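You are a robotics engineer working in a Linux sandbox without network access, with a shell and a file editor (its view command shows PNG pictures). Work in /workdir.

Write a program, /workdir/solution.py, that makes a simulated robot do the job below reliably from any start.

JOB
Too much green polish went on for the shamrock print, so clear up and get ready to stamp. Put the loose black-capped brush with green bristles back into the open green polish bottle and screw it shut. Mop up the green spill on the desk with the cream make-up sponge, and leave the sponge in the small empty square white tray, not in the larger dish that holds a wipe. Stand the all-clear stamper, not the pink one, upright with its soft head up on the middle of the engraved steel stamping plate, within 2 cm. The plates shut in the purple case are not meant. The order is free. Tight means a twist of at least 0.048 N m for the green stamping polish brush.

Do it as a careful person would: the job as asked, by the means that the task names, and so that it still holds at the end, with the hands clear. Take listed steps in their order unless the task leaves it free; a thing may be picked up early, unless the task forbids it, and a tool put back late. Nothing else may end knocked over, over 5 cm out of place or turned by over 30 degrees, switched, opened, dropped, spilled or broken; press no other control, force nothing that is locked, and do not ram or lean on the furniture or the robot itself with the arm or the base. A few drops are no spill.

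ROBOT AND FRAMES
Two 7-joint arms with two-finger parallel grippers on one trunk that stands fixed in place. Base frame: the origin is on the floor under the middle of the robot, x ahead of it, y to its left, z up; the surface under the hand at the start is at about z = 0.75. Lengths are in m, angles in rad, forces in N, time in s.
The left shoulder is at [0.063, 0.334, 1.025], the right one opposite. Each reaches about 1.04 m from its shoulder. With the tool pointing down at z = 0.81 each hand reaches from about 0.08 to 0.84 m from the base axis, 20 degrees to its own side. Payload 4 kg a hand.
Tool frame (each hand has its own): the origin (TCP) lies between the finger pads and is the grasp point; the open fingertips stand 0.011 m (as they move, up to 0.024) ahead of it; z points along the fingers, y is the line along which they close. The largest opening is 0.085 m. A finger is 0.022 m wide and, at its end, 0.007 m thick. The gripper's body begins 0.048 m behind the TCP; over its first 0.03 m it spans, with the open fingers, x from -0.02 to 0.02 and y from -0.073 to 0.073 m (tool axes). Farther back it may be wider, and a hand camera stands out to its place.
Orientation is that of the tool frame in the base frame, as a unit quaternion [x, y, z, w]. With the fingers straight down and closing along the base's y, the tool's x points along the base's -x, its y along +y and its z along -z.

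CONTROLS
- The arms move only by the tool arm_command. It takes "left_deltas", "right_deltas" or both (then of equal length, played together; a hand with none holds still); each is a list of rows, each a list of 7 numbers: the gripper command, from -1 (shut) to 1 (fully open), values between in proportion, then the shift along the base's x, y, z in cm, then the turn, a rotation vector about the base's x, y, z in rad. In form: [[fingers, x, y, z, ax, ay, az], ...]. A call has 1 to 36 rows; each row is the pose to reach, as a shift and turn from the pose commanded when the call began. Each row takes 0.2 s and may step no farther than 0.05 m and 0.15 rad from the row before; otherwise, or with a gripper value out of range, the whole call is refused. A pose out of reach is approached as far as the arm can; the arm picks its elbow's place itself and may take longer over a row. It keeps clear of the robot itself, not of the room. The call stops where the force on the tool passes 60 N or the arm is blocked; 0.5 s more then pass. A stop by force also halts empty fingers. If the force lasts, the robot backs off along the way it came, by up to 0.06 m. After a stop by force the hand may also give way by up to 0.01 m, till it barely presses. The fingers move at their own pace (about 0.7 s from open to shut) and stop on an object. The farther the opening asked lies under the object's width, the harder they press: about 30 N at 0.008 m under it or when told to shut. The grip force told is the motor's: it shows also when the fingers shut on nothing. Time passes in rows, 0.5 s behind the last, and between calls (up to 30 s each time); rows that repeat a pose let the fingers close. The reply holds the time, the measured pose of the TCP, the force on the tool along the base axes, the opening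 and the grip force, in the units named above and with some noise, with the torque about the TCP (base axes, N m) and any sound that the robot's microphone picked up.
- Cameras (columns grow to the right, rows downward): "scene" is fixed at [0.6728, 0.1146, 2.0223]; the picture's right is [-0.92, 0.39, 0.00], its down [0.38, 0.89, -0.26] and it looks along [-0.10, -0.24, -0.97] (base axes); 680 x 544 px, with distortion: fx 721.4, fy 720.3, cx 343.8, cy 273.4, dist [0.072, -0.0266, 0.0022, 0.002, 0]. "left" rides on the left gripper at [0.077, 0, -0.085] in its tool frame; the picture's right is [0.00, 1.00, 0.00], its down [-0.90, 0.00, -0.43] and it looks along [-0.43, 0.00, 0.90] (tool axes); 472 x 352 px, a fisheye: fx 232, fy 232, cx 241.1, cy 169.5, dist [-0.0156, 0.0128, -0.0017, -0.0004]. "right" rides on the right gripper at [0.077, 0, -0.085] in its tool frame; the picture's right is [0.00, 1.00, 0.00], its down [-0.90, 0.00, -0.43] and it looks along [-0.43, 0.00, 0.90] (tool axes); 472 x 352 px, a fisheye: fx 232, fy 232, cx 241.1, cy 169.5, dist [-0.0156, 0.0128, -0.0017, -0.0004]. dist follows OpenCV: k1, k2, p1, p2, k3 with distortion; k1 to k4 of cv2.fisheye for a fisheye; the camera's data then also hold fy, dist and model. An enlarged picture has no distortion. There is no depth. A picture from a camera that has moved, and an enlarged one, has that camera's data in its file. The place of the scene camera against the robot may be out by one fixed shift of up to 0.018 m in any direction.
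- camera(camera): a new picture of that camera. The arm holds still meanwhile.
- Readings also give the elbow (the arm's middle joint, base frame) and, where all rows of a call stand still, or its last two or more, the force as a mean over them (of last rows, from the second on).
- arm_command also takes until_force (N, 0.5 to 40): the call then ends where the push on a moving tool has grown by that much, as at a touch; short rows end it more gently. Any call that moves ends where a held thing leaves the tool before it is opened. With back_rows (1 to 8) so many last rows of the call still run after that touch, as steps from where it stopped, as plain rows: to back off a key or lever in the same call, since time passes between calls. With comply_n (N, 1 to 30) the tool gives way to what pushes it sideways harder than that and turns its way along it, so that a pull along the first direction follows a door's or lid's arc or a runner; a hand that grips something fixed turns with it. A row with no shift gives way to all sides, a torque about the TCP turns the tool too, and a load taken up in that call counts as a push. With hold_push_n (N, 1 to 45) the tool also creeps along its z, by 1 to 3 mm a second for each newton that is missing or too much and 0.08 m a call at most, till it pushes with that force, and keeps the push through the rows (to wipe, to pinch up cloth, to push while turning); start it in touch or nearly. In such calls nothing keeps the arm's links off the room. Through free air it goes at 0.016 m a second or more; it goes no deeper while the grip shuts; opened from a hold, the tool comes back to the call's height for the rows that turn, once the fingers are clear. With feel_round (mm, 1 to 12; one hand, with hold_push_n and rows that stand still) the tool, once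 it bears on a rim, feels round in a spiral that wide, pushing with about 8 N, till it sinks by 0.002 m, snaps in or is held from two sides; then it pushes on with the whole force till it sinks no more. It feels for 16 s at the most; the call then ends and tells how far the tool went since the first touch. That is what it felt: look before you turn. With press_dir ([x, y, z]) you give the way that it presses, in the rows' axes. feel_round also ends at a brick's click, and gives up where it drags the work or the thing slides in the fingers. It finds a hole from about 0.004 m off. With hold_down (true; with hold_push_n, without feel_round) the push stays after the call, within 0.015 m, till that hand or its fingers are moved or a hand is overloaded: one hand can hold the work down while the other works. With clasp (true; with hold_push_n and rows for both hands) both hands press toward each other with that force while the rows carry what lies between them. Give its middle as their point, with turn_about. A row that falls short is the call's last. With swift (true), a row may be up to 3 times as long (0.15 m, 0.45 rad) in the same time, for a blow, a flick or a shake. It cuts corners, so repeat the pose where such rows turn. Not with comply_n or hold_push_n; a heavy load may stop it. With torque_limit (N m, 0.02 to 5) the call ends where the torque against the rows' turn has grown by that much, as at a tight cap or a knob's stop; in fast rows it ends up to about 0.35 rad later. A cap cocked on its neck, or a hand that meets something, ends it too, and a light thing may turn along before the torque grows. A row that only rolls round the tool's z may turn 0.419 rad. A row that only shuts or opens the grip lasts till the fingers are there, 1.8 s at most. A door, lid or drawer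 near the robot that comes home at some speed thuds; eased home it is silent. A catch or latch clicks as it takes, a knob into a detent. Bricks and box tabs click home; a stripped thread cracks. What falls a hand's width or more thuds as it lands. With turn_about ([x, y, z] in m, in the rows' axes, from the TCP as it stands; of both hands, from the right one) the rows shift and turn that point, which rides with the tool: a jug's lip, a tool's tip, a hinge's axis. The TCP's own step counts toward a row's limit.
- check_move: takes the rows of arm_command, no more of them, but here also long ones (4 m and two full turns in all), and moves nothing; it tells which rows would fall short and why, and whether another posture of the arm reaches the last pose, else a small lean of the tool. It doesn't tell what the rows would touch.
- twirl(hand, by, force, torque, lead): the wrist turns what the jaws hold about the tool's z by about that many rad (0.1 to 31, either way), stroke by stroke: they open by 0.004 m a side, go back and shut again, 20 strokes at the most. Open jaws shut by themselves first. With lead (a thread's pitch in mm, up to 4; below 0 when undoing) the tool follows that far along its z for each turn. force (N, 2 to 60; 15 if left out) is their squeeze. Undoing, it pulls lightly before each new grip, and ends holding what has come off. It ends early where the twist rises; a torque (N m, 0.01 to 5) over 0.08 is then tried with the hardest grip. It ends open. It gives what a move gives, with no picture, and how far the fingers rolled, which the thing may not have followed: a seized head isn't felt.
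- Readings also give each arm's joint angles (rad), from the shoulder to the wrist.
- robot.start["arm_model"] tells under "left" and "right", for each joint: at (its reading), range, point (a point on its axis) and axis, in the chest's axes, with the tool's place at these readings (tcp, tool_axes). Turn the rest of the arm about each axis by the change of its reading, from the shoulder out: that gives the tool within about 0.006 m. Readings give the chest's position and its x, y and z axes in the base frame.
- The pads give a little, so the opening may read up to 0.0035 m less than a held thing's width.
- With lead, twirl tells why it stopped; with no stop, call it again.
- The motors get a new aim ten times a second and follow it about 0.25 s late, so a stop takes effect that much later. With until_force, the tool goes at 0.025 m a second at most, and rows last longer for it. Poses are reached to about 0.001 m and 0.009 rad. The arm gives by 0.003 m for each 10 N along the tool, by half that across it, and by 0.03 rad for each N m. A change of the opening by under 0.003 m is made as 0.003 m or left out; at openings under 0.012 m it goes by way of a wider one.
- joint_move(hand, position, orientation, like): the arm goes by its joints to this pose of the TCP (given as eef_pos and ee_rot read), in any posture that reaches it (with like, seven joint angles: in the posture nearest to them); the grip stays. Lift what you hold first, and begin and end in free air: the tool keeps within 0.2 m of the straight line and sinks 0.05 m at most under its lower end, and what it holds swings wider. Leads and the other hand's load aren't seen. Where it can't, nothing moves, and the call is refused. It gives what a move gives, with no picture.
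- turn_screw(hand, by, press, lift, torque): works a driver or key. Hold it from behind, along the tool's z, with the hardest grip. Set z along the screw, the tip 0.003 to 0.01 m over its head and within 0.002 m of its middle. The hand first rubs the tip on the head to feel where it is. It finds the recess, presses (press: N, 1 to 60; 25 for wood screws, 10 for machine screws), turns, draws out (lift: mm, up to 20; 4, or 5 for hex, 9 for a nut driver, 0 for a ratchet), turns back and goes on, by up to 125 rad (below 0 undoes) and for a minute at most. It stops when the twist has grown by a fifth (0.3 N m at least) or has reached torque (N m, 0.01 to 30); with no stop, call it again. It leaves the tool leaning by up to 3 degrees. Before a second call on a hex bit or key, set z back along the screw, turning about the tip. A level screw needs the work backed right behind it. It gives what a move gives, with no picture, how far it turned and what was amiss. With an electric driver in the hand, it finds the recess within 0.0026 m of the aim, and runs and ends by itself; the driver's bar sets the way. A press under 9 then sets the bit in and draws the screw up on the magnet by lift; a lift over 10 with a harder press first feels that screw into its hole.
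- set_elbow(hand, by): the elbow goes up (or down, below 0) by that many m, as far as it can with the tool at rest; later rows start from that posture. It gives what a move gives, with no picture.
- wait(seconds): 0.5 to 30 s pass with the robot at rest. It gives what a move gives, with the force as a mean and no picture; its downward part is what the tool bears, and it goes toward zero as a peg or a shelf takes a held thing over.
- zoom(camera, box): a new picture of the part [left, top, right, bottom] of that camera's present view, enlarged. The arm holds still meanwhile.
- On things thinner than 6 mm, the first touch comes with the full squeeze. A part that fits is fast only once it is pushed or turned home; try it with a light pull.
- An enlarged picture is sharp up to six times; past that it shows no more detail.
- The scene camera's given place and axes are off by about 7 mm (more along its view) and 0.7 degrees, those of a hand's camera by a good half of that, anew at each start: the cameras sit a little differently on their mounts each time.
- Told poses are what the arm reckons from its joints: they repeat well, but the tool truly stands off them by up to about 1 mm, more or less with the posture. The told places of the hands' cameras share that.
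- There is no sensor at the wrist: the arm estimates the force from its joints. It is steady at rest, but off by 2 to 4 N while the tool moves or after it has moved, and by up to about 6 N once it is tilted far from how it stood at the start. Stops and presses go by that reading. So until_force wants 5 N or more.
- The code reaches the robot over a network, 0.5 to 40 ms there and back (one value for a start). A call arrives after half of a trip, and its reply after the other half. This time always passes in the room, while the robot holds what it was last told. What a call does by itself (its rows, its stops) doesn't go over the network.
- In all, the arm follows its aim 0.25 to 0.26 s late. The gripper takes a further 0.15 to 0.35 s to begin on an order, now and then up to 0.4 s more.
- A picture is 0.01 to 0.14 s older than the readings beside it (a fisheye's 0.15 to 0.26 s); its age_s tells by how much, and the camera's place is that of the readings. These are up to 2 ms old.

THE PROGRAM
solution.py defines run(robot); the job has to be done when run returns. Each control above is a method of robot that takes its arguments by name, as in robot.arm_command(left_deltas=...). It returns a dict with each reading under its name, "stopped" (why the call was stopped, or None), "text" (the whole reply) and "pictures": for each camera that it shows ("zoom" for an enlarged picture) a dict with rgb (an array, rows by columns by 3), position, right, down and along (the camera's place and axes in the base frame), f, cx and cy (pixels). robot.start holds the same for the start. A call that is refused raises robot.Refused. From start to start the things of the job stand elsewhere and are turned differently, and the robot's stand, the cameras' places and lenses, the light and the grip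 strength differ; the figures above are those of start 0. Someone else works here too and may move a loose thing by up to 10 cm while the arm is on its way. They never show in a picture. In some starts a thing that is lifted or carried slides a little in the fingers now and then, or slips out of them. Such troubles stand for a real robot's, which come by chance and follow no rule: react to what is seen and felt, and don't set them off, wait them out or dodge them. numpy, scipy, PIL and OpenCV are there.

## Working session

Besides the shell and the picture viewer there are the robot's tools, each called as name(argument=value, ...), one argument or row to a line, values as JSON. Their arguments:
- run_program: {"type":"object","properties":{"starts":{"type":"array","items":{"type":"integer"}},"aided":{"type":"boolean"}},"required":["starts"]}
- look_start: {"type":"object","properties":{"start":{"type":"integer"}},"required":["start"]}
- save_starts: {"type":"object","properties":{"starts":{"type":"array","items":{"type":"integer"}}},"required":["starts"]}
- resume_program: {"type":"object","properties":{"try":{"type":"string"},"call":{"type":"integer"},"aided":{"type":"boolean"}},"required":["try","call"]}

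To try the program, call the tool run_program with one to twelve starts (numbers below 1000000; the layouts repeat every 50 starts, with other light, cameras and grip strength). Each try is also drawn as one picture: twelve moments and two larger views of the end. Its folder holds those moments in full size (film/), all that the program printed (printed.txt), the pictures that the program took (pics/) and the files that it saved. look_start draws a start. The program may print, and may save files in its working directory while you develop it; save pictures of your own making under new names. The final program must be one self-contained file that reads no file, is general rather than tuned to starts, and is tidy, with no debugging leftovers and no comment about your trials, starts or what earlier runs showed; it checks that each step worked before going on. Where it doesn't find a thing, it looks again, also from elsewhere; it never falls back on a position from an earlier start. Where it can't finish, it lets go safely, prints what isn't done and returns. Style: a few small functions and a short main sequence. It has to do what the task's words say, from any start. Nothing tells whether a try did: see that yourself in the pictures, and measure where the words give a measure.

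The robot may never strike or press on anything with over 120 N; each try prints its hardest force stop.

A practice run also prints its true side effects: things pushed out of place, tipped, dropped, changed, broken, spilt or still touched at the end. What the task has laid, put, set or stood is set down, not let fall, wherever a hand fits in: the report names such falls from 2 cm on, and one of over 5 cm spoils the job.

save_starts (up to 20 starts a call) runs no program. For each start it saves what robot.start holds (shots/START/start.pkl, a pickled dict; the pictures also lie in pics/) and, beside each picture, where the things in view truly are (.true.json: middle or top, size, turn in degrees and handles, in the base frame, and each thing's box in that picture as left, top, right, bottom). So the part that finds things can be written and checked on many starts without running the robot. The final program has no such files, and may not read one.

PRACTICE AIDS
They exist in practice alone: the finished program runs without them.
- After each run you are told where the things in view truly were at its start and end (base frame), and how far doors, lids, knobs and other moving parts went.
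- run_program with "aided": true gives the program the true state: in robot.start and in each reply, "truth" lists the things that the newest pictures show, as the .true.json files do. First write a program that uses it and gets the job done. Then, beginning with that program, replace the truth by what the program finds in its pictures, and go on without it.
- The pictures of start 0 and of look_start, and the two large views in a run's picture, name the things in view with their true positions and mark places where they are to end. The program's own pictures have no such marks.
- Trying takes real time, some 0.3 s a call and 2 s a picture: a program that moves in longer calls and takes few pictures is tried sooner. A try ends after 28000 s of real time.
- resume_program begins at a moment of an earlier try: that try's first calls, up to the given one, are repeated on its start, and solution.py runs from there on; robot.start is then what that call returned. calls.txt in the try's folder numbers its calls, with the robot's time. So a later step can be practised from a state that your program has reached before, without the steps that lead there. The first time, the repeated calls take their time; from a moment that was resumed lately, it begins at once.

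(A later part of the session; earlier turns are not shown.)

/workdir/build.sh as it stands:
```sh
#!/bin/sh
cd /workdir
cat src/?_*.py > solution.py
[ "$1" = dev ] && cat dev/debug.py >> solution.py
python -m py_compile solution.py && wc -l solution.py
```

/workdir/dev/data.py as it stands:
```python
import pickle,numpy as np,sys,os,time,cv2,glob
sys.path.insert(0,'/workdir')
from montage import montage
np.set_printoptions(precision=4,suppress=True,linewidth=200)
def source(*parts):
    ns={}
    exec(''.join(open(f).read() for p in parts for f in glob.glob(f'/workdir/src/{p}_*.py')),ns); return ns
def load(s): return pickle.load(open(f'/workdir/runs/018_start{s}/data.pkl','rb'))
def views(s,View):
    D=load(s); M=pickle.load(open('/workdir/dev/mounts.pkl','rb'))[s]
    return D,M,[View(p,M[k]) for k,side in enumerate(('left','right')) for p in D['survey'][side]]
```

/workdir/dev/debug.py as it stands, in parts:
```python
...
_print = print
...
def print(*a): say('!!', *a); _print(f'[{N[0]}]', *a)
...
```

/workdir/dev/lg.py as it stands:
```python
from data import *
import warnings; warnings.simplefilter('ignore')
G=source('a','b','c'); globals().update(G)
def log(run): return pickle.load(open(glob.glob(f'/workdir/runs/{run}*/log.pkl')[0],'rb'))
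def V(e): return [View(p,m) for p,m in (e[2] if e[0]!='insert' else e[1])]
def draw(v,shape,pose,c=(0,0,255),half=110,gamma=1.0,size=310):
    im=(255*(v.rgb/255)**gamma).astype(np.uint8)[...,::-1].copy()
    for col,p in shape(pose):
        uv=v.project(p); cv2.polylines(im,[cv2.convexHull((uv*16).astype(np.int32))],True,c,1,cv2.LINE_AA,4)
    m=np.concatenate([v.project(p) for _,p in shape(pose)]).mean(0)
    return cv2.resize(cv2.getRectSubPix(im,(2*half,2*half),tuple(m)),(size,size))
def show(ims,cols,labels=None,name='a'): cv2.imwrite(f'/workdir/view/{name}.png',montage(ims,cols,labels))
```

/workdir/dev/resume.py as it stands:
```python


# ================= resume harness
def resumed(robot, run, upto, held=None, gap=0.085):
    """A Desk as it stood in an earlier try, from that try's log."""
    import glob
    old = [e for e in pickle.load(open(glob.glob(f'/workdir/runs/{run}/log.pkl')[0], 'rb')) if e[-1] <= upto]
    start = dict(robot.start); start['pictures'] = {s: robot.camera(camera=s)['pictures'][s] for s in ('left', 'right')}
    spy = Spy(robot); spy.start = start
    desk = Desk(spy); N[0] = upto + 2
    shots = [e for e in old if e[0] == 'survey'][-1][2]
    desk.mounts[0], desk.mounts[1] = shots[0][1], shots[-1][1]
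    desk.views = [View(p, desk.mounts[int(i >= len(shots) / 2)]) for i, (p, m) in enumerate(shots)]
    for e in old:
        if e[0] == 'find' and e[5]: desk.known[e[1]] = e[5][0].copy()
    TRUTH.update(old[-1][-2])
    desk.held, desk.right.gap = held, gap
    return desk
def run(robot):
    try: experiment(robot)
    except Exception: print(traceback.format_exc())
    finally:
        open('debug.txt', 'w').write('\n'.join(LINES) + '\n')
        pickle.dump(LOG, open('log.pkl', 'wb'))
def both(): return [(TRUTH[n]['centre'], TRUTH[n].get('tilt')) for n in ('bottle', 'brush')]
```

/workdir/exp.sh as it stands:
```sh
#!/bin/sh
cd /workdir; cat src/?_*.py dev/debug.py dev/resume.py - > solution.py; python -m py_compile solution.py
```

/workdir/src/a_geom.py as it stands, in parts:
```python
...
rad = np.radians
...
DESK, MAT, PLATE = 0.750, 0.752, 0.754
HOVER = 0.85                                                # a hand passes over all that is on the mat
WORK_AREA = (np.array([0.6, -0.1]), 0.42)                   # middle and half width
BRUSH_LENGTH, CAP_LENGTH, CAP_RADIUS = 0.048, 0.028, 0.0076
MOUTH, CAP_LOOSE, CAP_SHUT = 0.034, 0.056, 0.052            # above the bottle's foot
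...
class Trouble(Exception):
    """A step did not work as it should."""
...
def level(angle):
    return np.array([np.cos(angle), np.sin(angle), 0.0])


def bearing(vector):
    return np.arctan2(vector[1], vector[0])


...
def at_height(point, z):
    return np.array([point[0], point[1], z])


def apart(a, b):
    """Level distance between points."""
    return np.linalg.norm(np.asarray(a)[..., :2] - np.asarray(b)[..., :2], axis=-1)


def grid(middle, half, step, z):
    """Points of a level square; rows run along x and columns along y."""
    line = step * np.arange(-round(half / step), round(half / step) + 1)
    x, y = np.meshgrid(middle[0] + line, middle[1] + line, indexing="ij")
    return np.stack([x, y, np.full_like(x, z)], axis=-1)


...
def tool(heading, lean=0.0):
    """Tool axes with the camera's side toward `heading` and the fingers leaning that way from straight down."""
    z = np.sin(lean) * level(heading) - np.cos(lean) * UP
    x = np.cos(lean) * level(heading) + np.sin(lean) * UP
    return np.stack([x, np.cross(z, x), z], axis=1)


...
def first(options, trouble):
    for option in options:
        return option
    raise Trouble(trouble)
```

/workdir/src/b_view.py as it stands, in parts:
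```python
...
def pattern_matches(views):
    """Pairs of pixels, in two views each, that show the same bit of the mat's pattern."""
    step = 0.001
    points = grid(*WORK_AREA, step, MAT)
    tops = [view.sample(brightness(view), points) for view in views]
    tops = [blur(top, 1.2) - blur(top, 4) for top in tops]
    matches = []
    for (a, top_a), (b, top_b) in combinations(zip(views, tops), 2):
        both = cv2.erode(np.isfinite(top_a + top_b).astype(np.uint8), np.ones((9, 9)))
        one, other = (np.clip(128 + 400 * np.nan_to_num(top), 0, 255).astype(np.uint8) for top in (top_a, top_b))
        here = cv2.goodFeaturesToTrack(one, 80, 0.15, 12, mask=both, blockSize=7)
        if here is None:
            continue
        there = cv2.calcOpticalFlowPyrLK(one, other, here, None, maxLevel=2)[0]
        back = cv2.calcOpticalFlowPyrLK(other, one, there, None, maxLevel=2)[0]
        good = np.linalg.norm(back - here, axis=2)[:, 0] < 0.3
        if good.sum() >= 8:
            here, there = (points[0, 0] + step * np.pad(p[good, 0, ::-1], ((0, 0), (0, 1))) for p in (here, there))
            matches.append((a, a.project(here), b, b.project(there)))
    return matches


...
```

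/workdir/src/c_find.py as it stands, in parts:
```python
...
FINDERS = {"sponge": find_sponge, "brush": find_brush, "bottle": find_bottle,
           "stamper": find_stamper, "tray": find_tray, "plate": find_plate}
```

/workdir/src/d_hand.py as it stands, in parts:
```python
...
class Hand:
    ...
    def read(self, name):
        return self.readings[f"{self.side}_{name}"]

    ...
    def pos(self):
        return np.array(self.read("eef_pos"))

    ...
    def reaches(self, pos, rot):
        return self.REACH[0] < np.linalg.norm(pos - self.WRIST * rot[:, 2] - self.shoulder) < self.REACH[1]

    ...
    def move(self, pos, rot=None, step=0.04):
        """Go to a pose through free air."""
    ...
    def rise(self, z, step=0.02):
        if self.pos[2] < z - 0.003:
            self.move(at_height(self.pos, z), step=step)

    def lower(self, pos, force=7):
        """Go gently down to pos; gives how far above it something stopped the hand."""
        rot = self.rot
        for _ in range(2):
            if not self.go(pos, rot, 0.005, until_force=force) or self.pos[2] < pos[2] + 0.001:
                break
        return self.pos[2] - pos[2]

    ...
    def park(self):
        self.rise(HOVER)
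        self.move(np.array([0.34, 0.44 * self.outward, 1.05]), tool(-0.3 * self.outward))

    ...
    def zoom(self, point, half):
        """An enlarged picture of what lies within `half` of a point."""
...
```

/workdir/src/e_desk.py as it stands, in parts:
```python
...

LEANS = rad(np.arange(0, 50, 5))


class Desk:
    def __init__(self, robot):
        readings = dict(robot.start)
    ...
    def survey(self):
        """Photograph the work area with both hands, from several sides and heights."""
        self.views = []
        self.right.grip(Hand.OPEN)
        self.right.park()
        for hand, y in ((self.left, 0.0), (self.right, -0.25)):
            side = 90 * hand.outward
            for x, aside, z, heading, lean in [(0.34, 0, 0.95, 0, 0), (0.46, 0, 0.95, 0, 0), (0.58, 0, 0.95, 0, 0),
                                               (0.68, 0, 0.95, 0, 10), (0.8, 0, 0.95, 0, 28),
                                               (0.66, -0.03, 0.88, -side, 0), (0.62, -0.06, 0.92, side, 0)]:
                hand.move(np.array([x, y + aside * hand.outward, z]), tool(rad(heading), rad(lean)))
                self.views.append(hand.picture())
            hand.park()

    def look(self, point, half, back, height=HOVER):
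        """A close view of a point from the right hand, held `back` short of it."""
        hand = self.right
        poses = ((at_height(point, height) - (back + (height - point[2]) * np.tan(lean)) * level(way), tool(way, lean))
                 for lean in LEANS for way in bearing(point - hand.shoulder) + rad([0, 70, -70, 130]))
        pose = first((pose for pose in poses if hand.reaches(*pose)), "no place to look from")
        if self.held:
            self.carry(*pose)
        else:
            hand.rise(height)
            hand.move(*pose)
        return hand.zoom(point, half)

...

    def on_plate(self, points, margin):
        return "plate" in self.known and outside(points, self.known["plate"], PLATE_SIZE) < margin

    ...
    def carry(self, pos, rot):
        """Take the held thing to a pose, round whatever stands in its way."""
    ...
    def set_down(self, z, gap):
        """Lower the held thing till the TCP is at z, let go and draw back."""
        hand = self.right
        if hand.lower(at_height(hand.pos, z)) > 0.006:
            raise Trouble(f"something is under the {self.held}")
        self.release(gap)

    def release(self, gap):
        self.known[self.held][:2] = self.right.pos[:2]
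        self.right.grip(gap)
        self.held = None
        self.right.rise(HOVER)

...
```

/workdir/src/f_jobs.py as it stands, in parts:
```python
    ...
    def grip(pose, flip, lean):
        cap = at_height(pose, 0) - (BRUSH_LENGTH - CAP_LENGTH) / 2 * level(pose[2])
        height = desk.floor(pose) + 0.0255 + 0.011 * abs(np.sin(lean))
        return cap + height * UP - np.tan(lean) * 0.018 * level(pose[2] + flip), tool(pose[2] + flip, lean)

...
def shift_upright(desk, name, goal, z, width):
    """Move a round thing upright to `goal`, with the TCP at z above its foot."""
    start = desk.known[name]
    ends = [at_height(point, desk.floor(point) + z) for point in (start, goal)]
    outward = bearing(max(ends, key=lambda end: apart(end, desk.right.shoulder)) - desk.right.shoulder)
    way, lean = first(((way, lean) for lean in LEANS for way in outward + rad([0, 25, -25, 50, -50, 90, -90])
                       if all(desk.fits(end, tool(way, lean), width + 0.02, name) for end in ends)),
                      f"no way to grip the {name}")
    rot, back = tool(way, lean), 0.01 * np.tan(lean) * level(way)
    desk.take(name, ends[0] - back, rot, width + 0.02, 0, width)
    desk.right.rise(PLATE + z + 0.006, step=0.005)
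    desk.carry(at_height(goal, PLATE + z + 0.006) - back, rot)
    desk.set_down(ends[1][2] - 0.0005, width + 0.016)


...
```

View /workdir/start0/pics/000_scene.png

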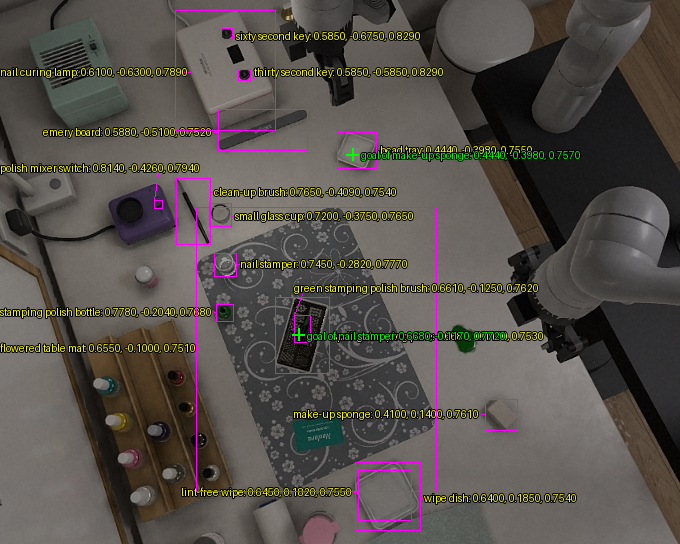

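```bash
cd /workdir; grep -n -E "take|lower|TRUTH|!!|stroke" runs/029_start28/debug.txt | cut -c1-220; cat runs/029_start28/printed.txt | head
```

```text
16:[75] take sponge [0.5113 0.1895 0.782 ] heading 110 lean 0 0.0213 2.8 [ 0.7  1.2 -0.5  0.7  0.5  1.3  0.9]
26:[143] take brush [ 0.7659 -0.071   0.7814] heading -136 lean 10 0.0151 29.9 [ 0.4  1.2  0.1  0.6 -0.2  1.2 -2.6]
27:[146] lower short by -0.0 [0.6 0.4] [-2.3, 1.8, 1.5] [ 0.4  1.3 -0.1  0.4 -0.   1.5 -0.9]
29:[158] take brush [ 0.6644 -0.0322  0.7765] heading -30 lean 55 0.0151 29.7 [ 1.2  1.2  0.7  1.4  0.6  0.6 -1.9]
32:[169] lower short by 3.2 [0.6 0.6] [-1.7, 1.2, 6.8] [ 0.   1.1 -0.2  1.  -0.5  0.5 -2.1]
34:[184] take bottle [ 0.8617 -0.1089  0.782 ] heading 16 lean 25 0.0267 29.9 [ 0.2  1.3 -0.3  0.6  0.3  0.9 -0.1]
35:[188] lower short by 9.3 [1.1 0.6] [-2.0, 2.8, 2.3] [ 0.1  0.9 -0.2  1.5  0.4  0.4 -0.3]
36:[188] !! close_bottle: something is under the bottle
37:[190] lower short by 8.9 [1.7 0.5] [-1.8, 2.0, 1.7] [ 0.1  0.9 -0.2  1.5  0.4  0.4 -0.3]
41:[213] take bottle [ 0.7237 -0.1512  0.813 ] heading 145 lean 0 0.0159 30.0 [ 0.1  1.2 -0.7  0.6  0.6  1.4  2.1]
42:[214] stroke end [0.7289, -0.1487, 0.8113] [-0.9, 2.7, 22.2] 29.4
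45:[232] take bottle [ 0.73   -0.1495  0.813 ] heading 146 lean 0 0.0165 30.0 [ 0.1  1.2 -0.6  0.6  0.5  1.4  2.1]
46:[233] stroke end [0.73, -0.149, 0.8095] [1.7, 3.4, 23.4] 30.2
49:[252] take bottle [ 0.7299 -0.151   0.813 ] heading 145 lean 0 0.0165 29.8 [ 0.1  1.2 -0.5  0.6  0.5  1.4  2.1]
50:[253] stroke end [0.7291, -0.1506, 0.8109] [0.6, -0.2, 23.5] 30.1
53:[271] take bottle [ 0.7261 -0.1521  0.782 ] heading 16 lean 25 0.0273 30.0 [ 0.2  0.9 -0.   1.4  0.   0.4  0. ]
54:[275] lower short by 9.0 [1.7 0.1] [0.9, 3.0, 2.3] [ 0.3  1.2  0.   0.6 -0.   0.8  0. ]
55:[275] !! close_bottle: something is under the bottle
56:[277] lower short by 8.6 [1.6 0.6] [1.0, 3.0, 1.6] [ 0.3  1.2  0.   0.6 -0.   0.8  0. ]
60:[299] take stamper [ 0.6546 -0.1218  0.784 ] heading 21 lean 10 0.0321 29.7 [ 0.3  0.9 -0.1  1.3  0.1  0.7 -0. ]
61:[302] lower short by 1.5 [ 0.2 -0.1] [-1.0, 2.6, 4.5] [ 0.3  1.2 -0.   0.6  0.   1.1 -0. ]
[188] close_bottle: something is under the bottle
[275] close_bottle: something is under the bottle
```

```bash
cd /workdir; python - <<'E'
import sys; sys.path.insert(0,'dev')
from lg import *
for e in log('029_start28'):
    if e[0]=='find' and e[1] in('bottle','plate'):
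        T=e[6]; print(e[-1],e[1],[ (n,T[n]['centre'],T[n].get('yaw'),T[n].get('tilt')) for n in ('bottle','plate','stamper') if n in T])
E
head -c 1500 runs/029_start28/calls.txt
```

```text
42 plate [('bottle', [0.865, -0.109, 0.768], -128.0, 0), ('plate', [0.768, -0.067, 0.753], -128.0, 0), ('stamper', [0.655, -0.12, 0.777], -36.0, 0)]
50 bottle [('bottle', [0.865, -0.109, 0.768], -128.0, 0), ('plate', [0.768, -0.067, 0.753], -128.0, 0), ('stamper', [0.655, -0.12, 0.777], -36.0, 0)]
133 bottle [('bottle', [0.865, -0.109, 0.768], -128.0, 0), ('plate', [0.768, -0.067, 0.753], -128.0, 0), ('stamper', [0.655, -0.12, 0.777], -36.0, 0)]
179 bottle [('bottle', [0.866, -0.107, 0.768], -127.0, 0), ('plate', [0.768, -0.067, 0.753], -128.0, 0), ('stamper', [0.655, -0.12, 0.777], -36.0, 0)]
199 bottle [('bottle', [0.723, -0.15, 0.768], -120.0, 0), ('plate', [0.763, -0.064, 0.753], -133.0, 0), ('stamper', [0.655, -0.12, 0.777], -36.0, 0)]
203 bottle [('bottle', [0.723, -0.15, 0.768], -120.0, 0), ('plate', [0.763, -0.064, 0.753], -133.0, 0), ('stamper', [0.655, -0.12, 0.777], -36.0, 0)]
222 bottle [('bottle', [0.73, -0.148, 0.768], -126.0, 0), ('plate', [0.763, -0.064, 0.753], -133.0, 0), ('stamper', [0.655, -0.12, 0.777], -36.0, 0)]
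241 bottle [('bottle', [0.73, -0.149, 0.768], -129.0, 0), ('plate', [0.763, -0.064, 0.753], -133.0, 0), ('stamper', [0.655, -0.12, 0.777], -36.0, 0)]
261 bottle [('bottle', [0.73, -0.15, 0.768], 7.0, 0), ('plate', [0.763, -0.064, 0.753], -133.0, 0), ('stamper', [0.655, -0.12, 0.777], -36.0, 0)]
286 bottle [('bottle', [0.866, -0.107, 0.768], 14.0, 0), ('plate', [0.763, -0.064, 0.753], -133.0, 0), ('stamper', [0.655, -0.12, 0.777], -36.0, 0)]
290 plate [('bottle', [0.866, -0.107, 0.768], 14.0, 0), ('plate', [0.763, -0.064, 0.753], -133.0, 0), ('stamper', [0.655, -0.12, 0.777], -36.0, 0)]
309 plate [('bottle', [0.866, -0.107, 0.768], 14.0, 0), ('plate', [0.763, -0.064, 0.753], -133.0, 0), ('stamper', [0.764, -0.064, 0.779], -36.0, 0)]
325 bottle [('bottle', [0.866, -0.107, 0.768], 14.0, 0), ('plate', [0.763, -0.064, 0.753], -133.0, 0), ('stamper', [0.764, -0.064, 0.779], -36.0, 0)]
329 plate [('bottle', [0.866, -0.107, 0.768], 14.0, 0), ('plate', [0.763, -0.064, 0.753], -133.0, 0), ('stamper', [0.764, -0.064, 0.779], -36.0, 0)]
1 7.8 s joint_move
2 9.5 s arm_command
3 17.2 s joint_move
4 19.1 s arm_command
5 20.0 s arm_command
6 20.9 s arm_command
7 24.0 s arm_command
8 24.0 s camera
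9 25.3 s arm_command
10 25.3 s camera
11 26.7 s arm_command
12 26.7 s camera
13 28.0 s arm_command
14 28.0 s camera
15 29.3 s arm_command
16 29.4 s camera
17 33.3 s arm_command
18 33.3 s camera
19 38.2 s arm_command
20 39.5 s arm_command
21 39.5 s camera
22 43.6 s arm_command
23 45.5 s arm_command
24 45.5 s camera
25 47.1 s arm_command
26 47.1 s camera
27 48.4 s arm_command
28 48.4 s camera
29 49.8 s arm_command
30 49.8 s camera
31 51.1 s arm_command
32 51.1 s camera
33 55.0 s arm_command
34 55.0 s camera
35 60.0 s arm_command
36 61.4 s arm_command
37 61.4 s camera
38 65.1 s arm_command
39 94.2 s arm_command
40 94.3 s zoom
41 95.4 s arm_command
42 95.4 s zoom
43 104.3 s arm_command
44 104.3 s zoom
45 105.5 s arm_command
46 105.5 s zoom
47 108.8 s arm_command
48 108.8 s zoom
49 109.9 s arm_command
50 109.9 s zoom
51 115.8 s arm_command
52 115.8 s zoom
53 117.1 s arm_command
54 117.1 s zoom
55 119.4 s arm_command
56 119.4 s zoom
57 120.6 s arm_command
58 120.6 s zoom
59 128.2 s arm_command
60 128.2 s zoom
61 129.3 s arm_command
62 129.3 s zoom
63 136.9 s arm_command
64 136.9 s zoom
65 138.0 s arm_command
66 138.0 s zoom
67 139.6 s arm_command
68 139.6 s zoom
69 140.8 s arm_command
70 140.8 s zoom
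71 143.8 s arm_command
72 145.3 s arm_command
73 146.6 s arm_command
74 148.7 s arm_command
75 150.2 s arm_command
76 151.1 s a
```

```bash
cd /workdir; for r in 029_start0 029_start6 029_start8 029_start23 021_start0 021_start1 021_start5; do echo $r; grep -A2 -E "take (bottle|stamper).* 0.78[0-9]* *\]" runs/$r/debug.txt | grep -E "take|lower" | cut -c1-150; done; ls runs/029_start28 runs/029_start28/film; sed -n '180,192p' runs/029_start28/calls.txt
```

```text
029_start0
[193] take bottle [ 0.7778 -0.2029  0.782 ] heading 10 lean 5 0.0275 30.0 [ 0.   1.3 -0.7  0.6  0.7  1.3 -0.2]
[196] lower short by 1.0 [1.1 0.3] [0.1, 2.4, 2.7] [-0.1  1.2 -0.7  1.   0.7  1.1 -0.4]
[270] take bottle [ 0.7236 -0.2017  0.782 ] heading 10 lean 5 0.0279 29.3 [ 0.1  1.1 -0.2  1.   0.3  1.  -0.2]
[273] lower short by 0.5 [ 0.4 -0.1] [0.4, 0.5, 1.3] [ 0.1  1.2 -0.2  0.6  0.2  1.3 -0.1]
[293] take stamper [ 0.7462 -0.2812  0.784 ] heading 4 lean 0 0.0316 30.1 [ 0.   1.2 -0.2  0.7  0.2  1.3 -0.1]
[296] lower short by 1.6 [0.4 0.1] [-1.2, 1.9, 3.9] [ 0.2  1.1 -0.2  1.   0.2  1.1 -0.4]
029_start6
[190] take bottle [ 0.7813 -0.1474  0.782 ] heading 15 lean 5 0.0267 32.3 [ 0.2  1.4 -0.6  0.4  0.6  1.4 -0.1]
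[193] lower short by 0.7 [0.  0.4] [-1.5, 0.9, 4.9] [-0.1  1.1 -0.6  1.   0.7  1.1 -0.3]
[269] take bottle [ 0.7261 -0.2116  0.782 ] heading 15 lean 5 0.0272 32.7 [ 0.1  1.1 -0.2  1.   0.2  1.  -0. ]
[272] lower short by 0.1 [0.3 0.3] [-1.6, 0.3, 2.8] [ 0.2  1.3 -0.2  0.4  0.2  1.3 -0. ]
[292] take stamper [ 0.6679 -0.251   0.784 ] heading 18 lean 0 0.0316 32.9 [ 0.   1.  -0.2  1.2  0.2  1.   0.1]
[295] lower short by 1.2 [0.2 0.1] [-2.0, -1.1, 4.4] [ 0.3  1.2 -0.2  0.7  0.2  1.3 -0.1]
029_start8
[236] take bottle [ 0.8462 -0.3053  0.782 ] heading 2 lean 15 0.0277 43.8 [-0.1  1.3 -0.6  0.5  0.6  1.1 -0.2]
[239] lower short by 0.7 [1.  0.4] [-0.4, -1.0, 1.5] [-0.2  1.  -0.5  1.3  0.7  0.8 -0.5]
[315] take bottle [ 0.7335 -0.2934  0.782 ] heading 2 lean 15 0.0277 43.9 [ 0.   1.  -0.1  1.3  0.1  0.7 -0.1]
[318] lower short by 0.8 [ 0.2 -0.9] [0.3, -1.9, 2.1] [ 0.   1.3 -0.1  0.5  0.1  1.1 -0. ]
[338] take stamper [ 0.7542 -0.0093  0.784 ] heading 25 lean 10 0.0316 43.8 [ 0.4  1.3 -0.1  0.5  0.1  1.2 -0. ]
[341] lower short by 1.1 [0.1 0.6] [-0.6, -0.4, 0.8] [ 0.2  1.2 -0.2  0.7  0.2  1.1  0.1]
029_start23
[264] take stamper [ 0.878  -0.1478  0.784 ] heading 13 lean 25 0.0315 31.1 [ 0.2  1.3 -0.3  0.6  0.3  0.9 -0.1]
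[267] lower short by 0.4 [ 0.6 -0.1] [-1.0, 1.7, 3.7] [ 0.1  1.  -0.2  1.3  0.4  0.5 -0.3]
021_start0
[368] take stamper [ 0.7462 -0.2817  0.784 ] heading -21 lean 0 0.0316 29.6 [ 0.2  1.2  0.6  0.7 -0.6  1.3 -0.2]
[371] lower short by 0.5 [0.4 0. ] [0.0, 2.0, 0.1] [ 0.6  1.1  0.6  1.  -0.6  1.2 -0.4]
021_start1
[301] take stamper [ 0.6776 -0.0598  0.784 ] heading 21 lean 10 0.032 24.1 [ 0.3  1.  -0.2  1.1  0.3  0.9 -0.2]
[304] lower short by 1.6 [0.4 0.4] [1.2, -1.1, 3.2] [ 0.3  1.3 -0.3  0.6  0.3  1.2 -0.1]
021_start5
[317] take stamper [ 0.8181 -0.0869  0.784 ] heading 18 lean 15 0.0317 35.6 [ 0.4  1.3  0.3  0.4 -0.3  1.1  0.1]
[321] lower short by 0.3 [0.7 1.3] [0.1, 0.6, 1.8] [ 0.4  1.   0.3  1.3 -0.4  0.7  0.3]
runs/029_start28:
calls.txt
debug.txt
film
film.png
log.pkl
pics
printed.txt
solution.py

runs/029_start28/film:
00_0s.png
01_29s.png
02_55s.png
03_94s.png
04_128s.png
05_164s.png
06_203s.png
07_257s.png
08_324s.png
09_382s.png
10_482s.png
11_586s.png
180 319.6 s arm_command
181 321.1 s arm_command
182 322.4 s arm_command
183 324.3 s arm_command
184 325.8 s arm_command
185 326.9 s arm_command
186 330.7 s arm_command
187 331.8 s arm_command
188 332.9 s arm_command
189 334.1 s arm_command
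190 335.2 s arm_command
191 336.5 s arm_command
192 337.8 s arm_command
```

```bash
cd /workdir; ./exp.sh <<'E'
def experiment(robot):
    desk=resumed(robot,'029_start28',184,held='bottle',gap=0)
    h=desk.right
    def show(tag):
        r=desk.right.robot.camera(camera='right')
        _print(tag,h.pos,h.read('wrist_force'),h.read('opening'),[(TRUTH[n]['centre'],TRUTH[n].get('tilt'),TRUTH[n].get('foot_top_z')) for n in ('bottle','brush','plate')])
    show('gripped')
    h.rise(0.79,step=0.005); show('risen')
    p=h.pos; goal=np.array([0.7195,-0.152,0.79])
    for t in (0.25,0.5,0.75,1):
        h.move(p+t*(goal-p),step=0.015); show(t)
    _print(h.lower(at_height(h.pos,0.7815))); show('down')
E
```

```text
(no output)
```

resume_program(
  try="029_start28",
  call=184,
  aided=true,
)

```text
start 28: the program ran to its end; ended at 335 s after 16 calls; force stops 0; side effects: polish green is still touched; picture: runs/030_start28/film.png
truly, at the start (base frame, m): stamping polish bottle middle [0.865, -0.109, 0.768], turned -128.0 degrees; make-up sponge middle [0.51, 0.19, 0.761]; bead tray middle [0.449, -0.232, 0.755], turned -124.0 degrees; nail stamper middle [0.655, -0.12, 0.777], turned -36.0 degrees; spring stamping plate middle [0.768, -0.067, 0.753], turned -128.0 degrees; thirty second key middle [0.685, -0.535, 0.829], slid to -0.0 (shut 0.0, open 0.002); green stamping polish brush middle [0.761, -0.075, 0.762], turned 116.0 degrees; emery board middle [0.688, -0.46, 0.752], turned 0.0 degrees; flowered table mat middle [0.755, -0.05, 0.751], turned -90.0 degrees; wipe dish middle [0.74, 0.235, 0.754], turned -86.0 degrees; lint-free wipe middle [0.745, 0.232, 0.755], its own corners [[0.709, 0.261, 0.755], [0.719, 0.202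, 0.755], [0.78, 0.204, 0.755], [0.77, 0.263, 0.755]], 100% lying open
truly, at the end (base frame, m): stamping polish bottle middle [0.724, -0.151, 0.768], turned -119.0 degrees; make-up sponge middle [0.449, -0.232, 0.765]; bead tray middle [0.449, -0.232, 0.755], turned -124.0 degrees; nail stamper middle [0.655, -0.12, 0.777], turned -36.0 degrees; spring stamping plate middle [0.763, -0.064, 0.753], turned -133.0 degrees; green stamping polish brush middle [0.724, -0.151, 0.784], turned -132.0 degrees; flowered table mat middle [0.755, -0.05, 0.751], turned -90.0 degrees; small glass cup middle [0.82, -0.325, 0.765], turned -90.0 degrees; clean-up brush middle [0.865, -0.359, 0.754], turned -86.0 degrees; scraper card middle [0.805, 0.098, 0.752], turned -12.0 degrees; red stamping polish brush middle [0.99, -0.078, 0.786], turned -75.0 degrees; stamping polish bottle middle [0.99, -0.078, 0.775], turned -75.0 degrees; nail stamper middle [0.98, -0.265, 0.775], turned -90.0 degrees; polish mixer switch middle [0.914, -0.376, 0.794], slid to 0.0 (shut 0.0, open 0.009); gold stamping polish brush middle [0.99, -0.022, 0.786], turned -84.0 degrees; stamping polish bottle middle [0.99, -0.022, 0.775], turned -84.0 degrees
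truly, parts that move: thirty second key slides from 0 (shut) to 2 (open) mm: -0 at the start, -0 to -0 on the way, -0 at the end; sixty second key slides from 0 (shut) to 2 (open) mm: -0 at the start, -0 to -0 on the way, -0 at the end; remover pump lid turns from 0 (shut) to 150 (open) degrees: 0.1 at the start, 0.1 to 0.1 on the way, 0.1 at the end; polish mixer switch slides from 0 (shut) to 9 (open) mm: 0 at the start, 0 to 0 on the way, 0 at the end; polish mixer cup slides from 0 (shut) to 3 (open) mm: -0 at the start, -0 to -0 on the way, -0 at the end; plate case lid turns from 0 (shut) to 110 (open) degrees: -0 at the start, -0 to -0 on the way, -0 at the end
gripped [ 0.8615 -0.1091  0.7819] [-0.3, 2.5, 2.1] 0.0267 [([0.866, -0.107, 0.768], 0, [0.752, 0.785]), ([0.866, -0.107, 0.784], 0, [0.76, 0.808]), ([0.768, -0.067, 0.753], 0, [0.751, 0.754])]
risen [ 0.8615 -0.109   0.7901] [-1.0, 2.3, 1.5] 0.0267 [([0.866, -0.107, 0.777], 0, [0.76, 0.794]), ([0.866, -0.107, 0.792], 0, [0.768, 0.816]), ([0.768, -0.067, 0.753], 0, [0.751, 0.754])]
0.25 [ 0.8267 -0.1201  0.7912] [-0.5, 2.1, 3.4] 0.0257 [([0.831, -0.118, 0.768], 0, [0.752, 0.785]), ([0.831, -0.118, 0.784], 0, [0.76, 0.808]), ([0.768, -0.067, 0.753], 0, [0.751, 0.754])]
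0.5 [ 0.7901 -0.1301  0.7915] [0.1, 1.1, 4.7] 0.0257 [([0.794, -0.128, 0.768], 0, [0.752, 0.785]), ([0.794, -0.128, 0.784], 0, [0.76, 0.808]), ([0.768, -0.067, 0.753], 0, [0.751, 0.754])]
0.75 [ 0.7554 -0.1407  0.7915] [1.7, 4.1, 7.8] 0.0257 [([0.76, -0.138, 0.768], 0, [0.751, 0.785]), ([0.76, -0.138, 0.784], 0, [0.76, 0.808]), ([0.764, -0.065, 0.753], 0, [0.752, 0.754])]
1 [ 0.7203 -0.1523  0.7917] [1.4, 3.6, 7.8] 0.0257 [([0.724, -0.15, 0.768], 0, [0.751, 0.785]), ([0.724, -0.15, 0.784], 0, [0.76, 0.808]), ([0.763, -0.064, 0.753], 0, [0.752, 0.754])]
0.010099999999999998
down [ 0.7196 -0.1527  0.7916] [-0.1, 2.1, 1.7] 0.0257 [([0.724, -0.151, 0.768], 0, [0.752, 0.785]), ([0.724, -0.151, 0.784], 0, [0.76, 0.808]), ([0.763, -0.064, 0.753], 0, [0.752, 0.754])]
```

```bash
cd /workdir; ./exp.sh <<'E'
def experiment(robot):
    desk=resumed(robot,'029_start28',184,held='bottle',gap=0)
    h=desk.right
    def show(tag):
        r=desk.right.robot.camera(camera='right')
        _print(tag,h.pos,h.read('wrist_force'),h.read('opening'),'below TCP',round(h.pos[2]-TRUTH['bottle']['foot_top_z'][0],4),TRUTH['bottle']['centre'],TRUTH['bottle'].get('tilt'))
    show('gripped')
    p=h.pos; goal=np.array([0.7195,-0.152,0.79])
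    for k in range(4):
        h.rise(0.807,step=0.005); show('risen')
        a,b=(p,goal) if k%2==0 else (goal,p)
        for t in (0.25,0.5,1):
            h.move(at_height(a+t*(b-a),0.807),step=0.015); show(t)
        _print(h.lower(at_height(h.pos,0.7815))); show('down')
        h.grip(0.042); h.move(at_height(h.pos,0.782)); h.grip(0); show('regripped')
E
```

```text
(no output)
```

resume_program(
  try="029_start28",
  call=184,
  aided=true,
)

```text
start 28: the program ran to its end; ended at 375 s after 59 calls; force stops 0; side effects: polish green is still touched; picture: runs/031_start28/film.png
truly, at the start (base frame, m): stamping polish bottle middle [0.865, -0.109, 0.768], turned -128.0 degrees; make-up sponge middle [0.51, 0.19, 0.761]; bead tray middle [0.449, -0.232, 0.755], turned -124.0 degrees; nail stamper middle [0.655, -0.12, 0.777], turned -36.0 degrees; spring stamping plate middle [0.768, -0.067, 0.753], turned -128.0 degrees; thirty second key middle [0.685, -0.535, 0.829], slid to -0.0 (shut 0.0, open 0.002); green stamping polish brush middle [0.761, -0.075, 0.762], turned 116.0 degrees; emery board middle [0.688, -0.46, 0.752], turned 0.0 degrees; flowered table mat middle [0.755, -0.05, 0.751], turned -90.0 degrees; wipe dish middle [0.74, 0.235, 0.754], turned -86.0 degrees; lint-free wipe middle [0.745, 0.232, 0.755], its own corners [[0.709, 0.261, 0.755], [0.719, 0.202, 0.755], [0.78, 0.204, 0.755], [0.77, 0.263, 0.755]], 100% lying open
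truly, at the end (base frame, m): stamping polish bottle middle [0.867, -0.106, 0.768], turned -119.0 degrees; make-up sponge middle [0.449, -0.232, 0.765]; bead tray middle [0.449, -0.232, 0.755], turned -124.0 degrees; nail stamper middle [0.655, -0.12, 0.777], turned -36.0 degrees; spring stamping plate middle [0.768, -0.067, 0.753], turned -128.0 degrees; green stamping polish brush middle [0.867, -0.106, 0.784], turned -132.0 degrees; flowered table mat middle [0.755, -0.05, 0.751], turned -90.0 degrees; stamping polish bottle middle [0.99, -0.078, 0.775], turned -75.0 degrees; red stamping polish brush middle [0.99, -0.078, 0.786], turned -75.0 degrees; stamping polish bottle middle [0.99, -0.022, 0.775], turned -84.0 degrees; gold stamping polish brush middle [0.99, -0.022, 0.786], turned -84.0 degrees; stamping polish bottle middle [0.99, 0.034, 0.775], turned -93.0 degrees; black stamping polish brush middle [0.99, 0.034, 0.786], turned -93.0 degrees; nail stamper middle [0.98, -0.265, 0.775], turned -90.0 degrees; gel top coat bottle middle [1.037, 0.0, 0.81], turned -98.0 degrees; stepped polish rack middle [1.035, -0.03, 0.785], turned -90.0 degrees
truly, parts that move: thirty second key slides from 0 (shut) to 2 (open) mm: -0 at the start, -0 to -0 on the way, -0 at the end; polish mixer switch slides from 0 (shut) to 9 (open) mm: 0 at the start, 0 to 0 on the way, 0 at the end
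[ 0.8615 -0.1091  0.7819] [-0.3, 2.5, 2.1] 0.0267 below TCP 0.0299 [0.866, -0.107, 0.768] 0
risen [ 0.8615 -0.1093  0.8073] [-1.2, 2.1, 1.3] 0.0267 below TCP 0.0303 [0.867, -0.107, 0.794] 0
0.25 [ 0.8262 -0.1198  0.8072] [0.0, 1.7, 1.5] 0.0267 below TCP 0.0302 [0.831, -0.117, 0.794] 0
0.5 [ 0.7902 -0.1308  0.8071] [-1.1, 2.4, 2.5] 0.0267 below TCP 0.0301 [0.795, -0.128, 0.794] 0
1 [ 0.7191 -0.1515  0.8065] [0.0, 3.4, 1.8] 0.0267 below TCP 0.0305 [0.724, -0.149, 0.793] 0
0.0006000000000000449
down [ 0.7199 -0.1519  0.7821] [0.2, 2.4, 1.1] 0.0267 below TCP 0.0301 [0.725, -0.149, 0.768] 0
regripped [ 0.7198 -0.1519  0.7821] [0.0, 2.3, 0.8] 0.0267 below TCP 0.0301 [0.725, -0.149, 0.768] 0
risen [ 0.7191 -0.1515  0.8065] [1.4, 1.6, 0.5] 0.0267 below TCP 0.0305 [0.724, -0.149, 0.793] 0
0.25 [ 0.755  -0.1414  0.807 ] [-1.0, 1.8, 0.0] 0.0267 below TCP 0.03 [0.76, -0.139, 0.793] 0
0.5 [ 0.7903 -0.1305  0.8062] [-0.7, 2.3, 1.4] 0.0267 below TCP 0.0302 [0.795, -0.128, 0.793] 0
1 [ 0.8619 -0.1091  0.808 ] [-0.9, 2.3, 1.7] 0.0267 below TCP 0.03 [0.867, -0.107, 0.795] 0
0.00019999999999997797
down [ 0.8625 -0.109   0.7817] [-0.7, 0.4, 2.1] 0.0267 below TCP 0.0297 [0.867, -0.107, 0.768] 0
regripped [ 0.8621 -0.109   0.7825] [-1.4, 0.8, 2.1] 0.0267 below TCP 0.0305 [0.867, -0.106, 0.768] 0
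risen [ 0.8617 -0.1088  0.8064] [-0.2, 2.5, 2.2] 0.0257 below TCP 0.0314 [0.867, -0.107, 0.792] 1
0.25 [ 0.8264 -0.1204  0.8068] [-0.9, 1.1, 3.0] 0.0257 below TCP 0.0318 [0.831, -0.118, 0.792] 1
0.5 [ 0.7912 -0.1297  0.8077] [-1.2, 1.9, 2.4] 0.0257 below TCP 0.0317 [0.796, -0.127, 0.793] 1
1 [ 0.7192 -0.1522  0.807 ] [-1.7, 3.1, 2.5] 0.0257 below TCP 0.032 [0.724, -0.15, 0.793] 1
0.0013000000000000789
down [ 0.7195 -0.1523  0.7828] [-1.5, 1.9, 4.7] 0.0257 below TCP 0.0318 [0.724, -0.15, 0.769] 1
regripped [ 0.7189 -0.1529  0.7822] [-0.7, 2.5, 1.8] 0.0257 below TCP 0.0302 [0.724, -0.15, 0.768] 0
risen [ 0.7188 -0.1527  0.8069] [-0.9, 2.0, 0.9] 0.0257 below TCP 0.0309 [0.724, -0.15, 0.793] 0
0.25 [ 0.7547 -0.1408  0.8065] [-0.5, 2.9, 0.0] 0.0257 below TCP 0.0305 [0.76, -0.138, 0.793] 0
0.5 [ 0.791  -0.1311  0.8071] [-0.2, 1.1, 2.7] 0.0257 below TCP 0.0311 [0.796, -0.128, 0.793] 0
1 [ 0.8604 -0.1086  0.8073] [-1.2, 2.7, 1.8] 0.0257 below TCP 0.0303 [0.866, -0.106, 0.794] 0
0.0008000000000000229
down [ 0.8617 -0.1087  0.7823] [0.5, 2.7, 3.1] 0.0257 below TCP 0.0303 [0.867, -0.106, 0.768] 0
regripped [ 0.8613 -0.1087  0.7822] [-1.0, 1.5, 2.3] 0.0257 below TCP 0.0302 [0.867, -0.106, 0.768] 0
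```

```bash
cd /workdir; ./exp.sh <<'E'
def experiment(robot):
    desk=resumed(robot,'029_start28',184,held='bottle',gap=0)
    h=desk.right
    def show():
        r=desk.right.robot.camera(camera='right')
        return f"{1000*(h.pos[2]-TRUTH['bottle']['foot_top_z'][0]):.1f}/{TRUTH['bottle'].get('tilt')}/{h.read('opening')*1000:.1f}"
    p=h.pos; goal=np.array([0.7195,-0.152,0.79])
    for k,lift in enumerate([0.016,0.016,0.008,0.008,0.02,0.02,0.03,0.03,0.008,0.008,0.016,0.016]):
        h.rise(0.782+lift,step=0.005); out=[show()]
        a,b=(p,goal) if k%2==0 else (goal,p)
        h.move(at_height(b,0.782+lift),step=0.015); out.append(show())
        h.lower(at_height(h.pos,0.7815)); 
        h.grip(0.042); h.move(at_height(h.pos,0.782)); h.grip(0)
        _print('lift',lift,out)
E
```

```text
(no output)
```

resume_program(
  try="029_start28",
  call=184,
  aided=true,
)

```text
start 28: the program ran to its end; ended at 440 s after 99 calls; force stops 0; side effects: polish green is still touched; picture: runs/032_start28/film.png
truly, at the start (base frame, m): stamping polish bottle middle [0.865, -0.109, 0.768], turned -128.0 degrees; make-up sponge middle [0.51, 0.19, 0.761]; bead tray middle [0.449, -0.232, 0.755], turned -124.0 degrees; nail stamper middle [0.655, -0.12, 0.777], turned -36.0 degrees; spring stamping plate middle [0.768, -0.067, 0.753], turned -128.0 degrees; thirty second key middle [0.685, -0.535, 0.829], slid to -0.0 (shut 0.0, open 0.002); green stamping polish brush middle [0.761, -0.075, 0.762], turned 116.0 degrees; emery board middle [0.688, -0.46, 0.752], turned 0.0 degrees; flowered table mat middle [0.755, -0.05, 0.751], turned -90.0 degrees; wipe dish middle [0.74, 0.235, 0.754], turned -86.0 degrees; lint-free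 wipe middle [0.745, 0.232, 0.755], its own corners [[0.709, 0.261, 0.755], [0.719, 0.202, 0.755], [0.78, 0.204, 0.755], [0.77, 0.263, 0.755]], 100% lying open
truly, at the end (base frame, m): stamping polish bottle middle [0.862, -0.108, 0.768], turned -119.0 degrees; make-up sponge middle [0.449, -0.232, 0.765]; bead tray middle [0.449, -0.232, 0.755], turned -124.0 degrees; nail stamper middle [0.655, -0.12, 0.777], turned -36.0 degrees; spring stamping plate middle [0.771, -0.062, 0.753], turned -126.0 degrees; green stamping polish brush middle [0.862, -0.108, 0.784], turned -132.0 degrees; flowered table mat middle [0.755, -0.05, 0.751], turned -90.0 degrees; red stamping polish brush middle [0.99, -0.078, 0.786], turned -75.0 degrees; stamping polish bottle middle [0.99, -0.078, 0.775], turned -75.0 degrees; gold stamping polish brush middle [0.99, -0.022, 0.786], turned -84.0 degrees; stamping polish bottle middle [0.99, -0.022, 0.775], turned -84.0 degrees; black stamping polish brush middle [0.99, 0.034, 0.786], turned -93.0 degrees; stamping polish bottle middle [0.99, 0.034, 0.775], turned -93.0 degrees; nail stamper middle [0.98, -0.265, 0.775], turned -90.0 degrees; gel top coat bottle middle [1.037, 0.0, 0.81], turned -98.0 degrees; stepped polish rack middle [1.035, -0.03, 0.785], turned -90.0 degrees
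truly, parts that move: thirty second key slides from 0 (shut) to 2 (open) mm: -0 at the start, -0 to -0 on the way, -0 at the end; polish mixer switch slides from 0 (shut) to 9 (open) mm: 0 at the start, 0 to 0 on the way, 0 at the end
lift 0.016 ['30.0/0/26.7', '30.2/0/26.7']
lift 0.016 ['30.1/0/26.7', '30.5/0/26.7']
lift 0.008 ['30.1/0/26.7', '30.3/0/25.9']
lift 0.008 ['30.8/0/25.9', '37.2/2/25.9']
lift 0.02 ['30.5/0/25.7', '31.7/2/25.7']
lift 0.02 ['31.0/0/25.7', '32.3/3/25.7']
lift 0.03 ['30.7/0/25.7', '31.1/0/25.7']
lift 0.03 ['30.2/0/25.7', '29.7/0/25.7']
lift 0.008 ['30.7/0/25.7', '30.2/0/25.7']
lift 0.008 ['30.7/0/25.7', '30.6/0/25.7']
lift 0.016 ['30.3/0/25.7', '30.3/0/25.7']
lift 0.016 ['29.6/0/25.7', '29.7/0/25.7']
```

```bash
cd /workdir; python - <<'E'
import re
def sub(f,a,b):
    s=open(f).read(); assert s.count(a)==1,(f,a,s.count(a)); open(f,'w').write(s.replace(a,b))
sub('src/a_geom.py','''HOVER = 0.85                                                # a hand passes over all that is on the mat
WORK_AREA = (np.array([0.6, -0.1]), 0.42)                   # middle and half width
''','''HOVER, HIGH = 0.85, 0.94                                    # a hand passes over all on the mat, and on the desk
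WORK_AREA = (np.array([0.6, -0.1]), 0.42)                   # middle and half width
MAT_AREA = (np.array([0.72, -0.1]), 0.3)
''')
sub('src/b_view.py','points = grid(*WORK_AREA, step, MAT)','points = grid(*MAT_AREA, step, MAT)')
sub('src/e_desk.py','''LEANS = rad(np.arange(0, 50, 5))
''','''LEANS = rad(np.arange(0, 50, 5))
SURVEY = [(0.40, 0.17, 0.95, 0, 0), (0.28, 0.17, 0.95, 0, -10), (0.28, 0, 0.95, 0, -10), (0.38, 0, 0.95, 0, 0),
          (0.48, 0, 0.95, 0, 0), (0.58, 0, 0.95, 0, 0), (0.68, 0, 0.95, 0, 10), (0.8, 0, 0.95, 0, 28),
          (0.66, -0.03, 0.89, -90, 0), (0.62, -0.06, 0.92, 90, 0)]     # x, outward, z, heading outward, lean
''')
sub('src/e_desk.py','''            side = 90 * hand.outward
            for x, aside, z, heading, lean in [(0.34, 0, 0.95, 0, 0), (0.46, 0, 0.95, 0, 0), (0.58, 0, 0.95, 0, 0),
                                               (0.68, 0, 0.95, 0, 10), (0.8, 0, 0.95, 0, 28),
                                               (0.66, -0.03, 0.88, -side, 0), (0.62, -0.06, 0.92, side, 0)]:
                hand.move(np.array([x, y + aside * hand.outward, z]), tool(rad(heading), rad(lean)))
''','''            for x, aside, z, heading, lean in SURVEY:
                hand.move(np.array([x, y + aside * hand.outward, z]), tool(rad(heading) * hand.outward, rad(lean)))
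''')
s=open('src/e_desk.py').read()
a=s.index('    def look(self'); b=s.index('    def on_plate')
s=s[:a]+'''    def look(self, point, half, back, height):
        """A close view of a point from the right hand, held `back` short of it."""
        hand = self.right
        poses = ((at_height(point, height) - (back + (height - point[2]) * np.tan(lean)) * level(way), tool(way, lean))
                 for lean in LEANS for way in bearing(point - hand.shoulder) + rad([0, 70, -70, 130]))
        pose = first((pose for pose in poses if hand.reaches(*pose)), "no place to look from")
        if self.held:
            self.carry(*pose)
        else:
            hand.rise(HOVER)
            hand.move(*pose)
        return hand.zoom(point, half)

    def sight(self, name, guess, height):
        """Look closely for a thing about this place, from two sides; gives its pose, or None."""
        half = 0.085 if name == "plate" else 0.055
        for _ in range(2):
            views = [self.look(at_height(guess, 0.77), half, back, height) for back in (0.07, 0.0)]
            found = FINDERS[name](views, guess, half + 0.02)
            if not found:
                return None
            moved, guess = apart(found[0], guess), found[0]
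            if moved < 0.025:
                break
        return guess

    def leads(self, name):
        """Places where a thing may be: where it was last seen, then those that a survey and a look from above bear out."""
        seen = self.known.pop(name, None)
        if seen is not None:
            yield seen
        for fresh in ([False, True] if seen is None else [True]):
            if fresh:
                self.survey()
            guesses = FINDERS[name](self.views, *WORK_AREA)
            for guess in [guess for guess in guesses if apart(guess, self.right.shoulder) < 1.0][:4]:
                self.right.park()
                pose = self.sight(name, guess, HIGH)
                if pose is not None:
                    yield pose
        self.right.park()

    def locate(self, name):
        """A thing's present pose."""
        if self.right.gap < 0.06:
            self.right.rise(HOVER)
            self.right.grip(Hand.OPEN)
        poses = (self.sight(name, lead, HOVER) for lead in self.leads(name))
        self.known[name] = first((pose for pose in poses if pose is not None), f"the {name} can't be found")
        return self.known[name].copy()

'''+s[b:]
open('src/e_desk.py','w').write(s)
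sub('src/e_desk.py','''        """Lower the held thing till the TCP is at z, let go and draw back."""
        hand = self.right
        if hand.lower(at_height(hand.pos, z)) > 0.006:
            raise Trouble(f"something is under the {self.held}")
        self.release(gap)
''','''        """Lower the held thing till it stands or the TCP is at z, let go and draw back."""
        self.right.lower(at_height(self.right.pos, z))
        self.release(gap)
''')
sub('src/f_jobs.py','''    desk.right.rise(PLATE + z + 0.006, step=0.005)
    desk.carry(at_height(goal, PLATE + z + 0.006) - back, rot)
''','''    desk.right.rise(PLATE + z + 0.015, step=0.005)
    desk.carry(at_height(goal, PLATE + z + 0.015) - back, rot)
''')
E
grep -n "desk.look\|self.look" src/*.py; ./build.sh dev; cat > dev/t30.py <<'E'
from lg import *
import sys
# re-run the close finders on logged views
for d in sorted(glob.glob('/workdir/runs/029*/log.pkl'))+sorted(glob.glob('/workdir/runs/021*/log.pkl')):
    n=d.split('/')[-2]; out=[]
    for e in pickle.load(open(d,'rb')):
        if e[0]=='find' and e[1] in sys.argv[1:]:
            T=e[6].get(e[1]); 
            if T is None: continue
            near=apart(e[3],T['centre'])<0.06
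            r=FINDERS[e[1]](V(e),e[3],e[4])
            err=[round(float(apart(o,T['centre']))*1000,1) for o in r]
            if near or err: out.append(f"{e[-1]}{e[1][0]}{'' if near else '!FAR'}{err}")
    print(n,*out)
E
cd dev; time python t30.py sponge tray
```

```text
src/e_desk.py:50:            views = [self.look(at_height(guess, 0.77), half, back, height) for back in (0.07, 0.0)]
src/f_jobs.py:9:    views = [desk.look(spill, 0.055, back, SPONGE_GRIP + 0.04) for back in backs]
src/f_jobs.py:64:    view = desk.look(at_height(tray, DESK), 0.06, 0.07, SPONGE_GRIP + 0.04)
1137 solution.py
029_start0 62t[0.1] 70s[1.9] 134t[0.4] 138s[0.2] 311t[0.1] 315s[0.7]
029_start2 62t[0.7] 134t[0.2] 206t[0.9] 278t[0.6] 496t[0.7] 568t[1.2] 634s[0.6] 683t[0.7] 687s[0.9]
029_start23 62t[1.1] 70s[0.7] 129t[1.6] 133s[2.6] 282t[1.6] 286s[2.5]
029_start28 62t[1.0] 70s[1.4] 125t[0.5] 129s[1.1] 317t[1.0] 321s[0.9]
029_start37 66s[0.2] 87s[0.8] 136t!FAR[412.3] 140s[] 178s[] 196t!FAR[412.8] 200s[] 259s[] 269t!FAR[412.8] 282s[] 336s!FAR[573.4, 573.2] 540t!FAR[413.0] 552s!FAR[576.6, 576.6] 556s[] 606s[] 612t!FAR[413.0] 628s[] 670s!FAR[573.6, 573.7] 678s[] 684t!FAR[413.0] 692s!FAR[574.6, 574.6] 700s[] 738s!FAR[574.1] 751s[] 757t!FAR[412.8] 774s[] 824s[]
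029_start6 62t[1.4] 82s[1.8] 132t[2.0] 136s[2.8] 310t[1.4] 314s[2.9] 356t[2.0] 364t[1.9] 372t[2.0]
029_start8 62t[0.8] 128s[0.2] 178t[1.1] 182s[1.5] 356t[1.3] 360s[1.9]
021_start0 65t[0.1] 73s[1.8] 143t[0.1] 147s[0.6] 386t[0.5] 390s[0.9]
021_start1 66t[0.2] 82s[1.1] 138t[0.4] 142s[0.7] 319t[0.4] 323s[0.6]
021_start2 64t[0.7] 68s[1.4] 137t[0.6] 141s[1.7] 371t[1.4] 375s[1.8]
021_start5 64t[1.0] 68s[1.3] 131t[1.1] 135s[2.2] 336t[1.0] 340s[2.2]
real	3m21.690s
user	3m13.233s
sys	0m3.557s
```

```bash
cd /workdir/dev; cat > t31.py <<'E'
from lg import *
ims=[]
for e in log('029_start37'):
    if e[0]=='find' and e[-1] in (62,136,336,552):
        print(e[-1],e[1],e[3],e[5])
        for v in V(e): ims.append(cv2.resize(v.rgb[...,::-1].astype(np.uint8),(300,300)))
show(ims,4)
E
python t31.py
```

```text
62 tray [ 0.6492 -0.19    0.9076] [array([ 0.6502, -0.1905,  0.9076])]
136 tray [ 0.6487 -0.191   0.9076] [array([ 0.6502, -0.192 ,  0.9076])]
336 sponge [ 0.2386 -0.4324  1.5438] []
552 sponge [ 0.2363 -0.4316  1.5217] []
```

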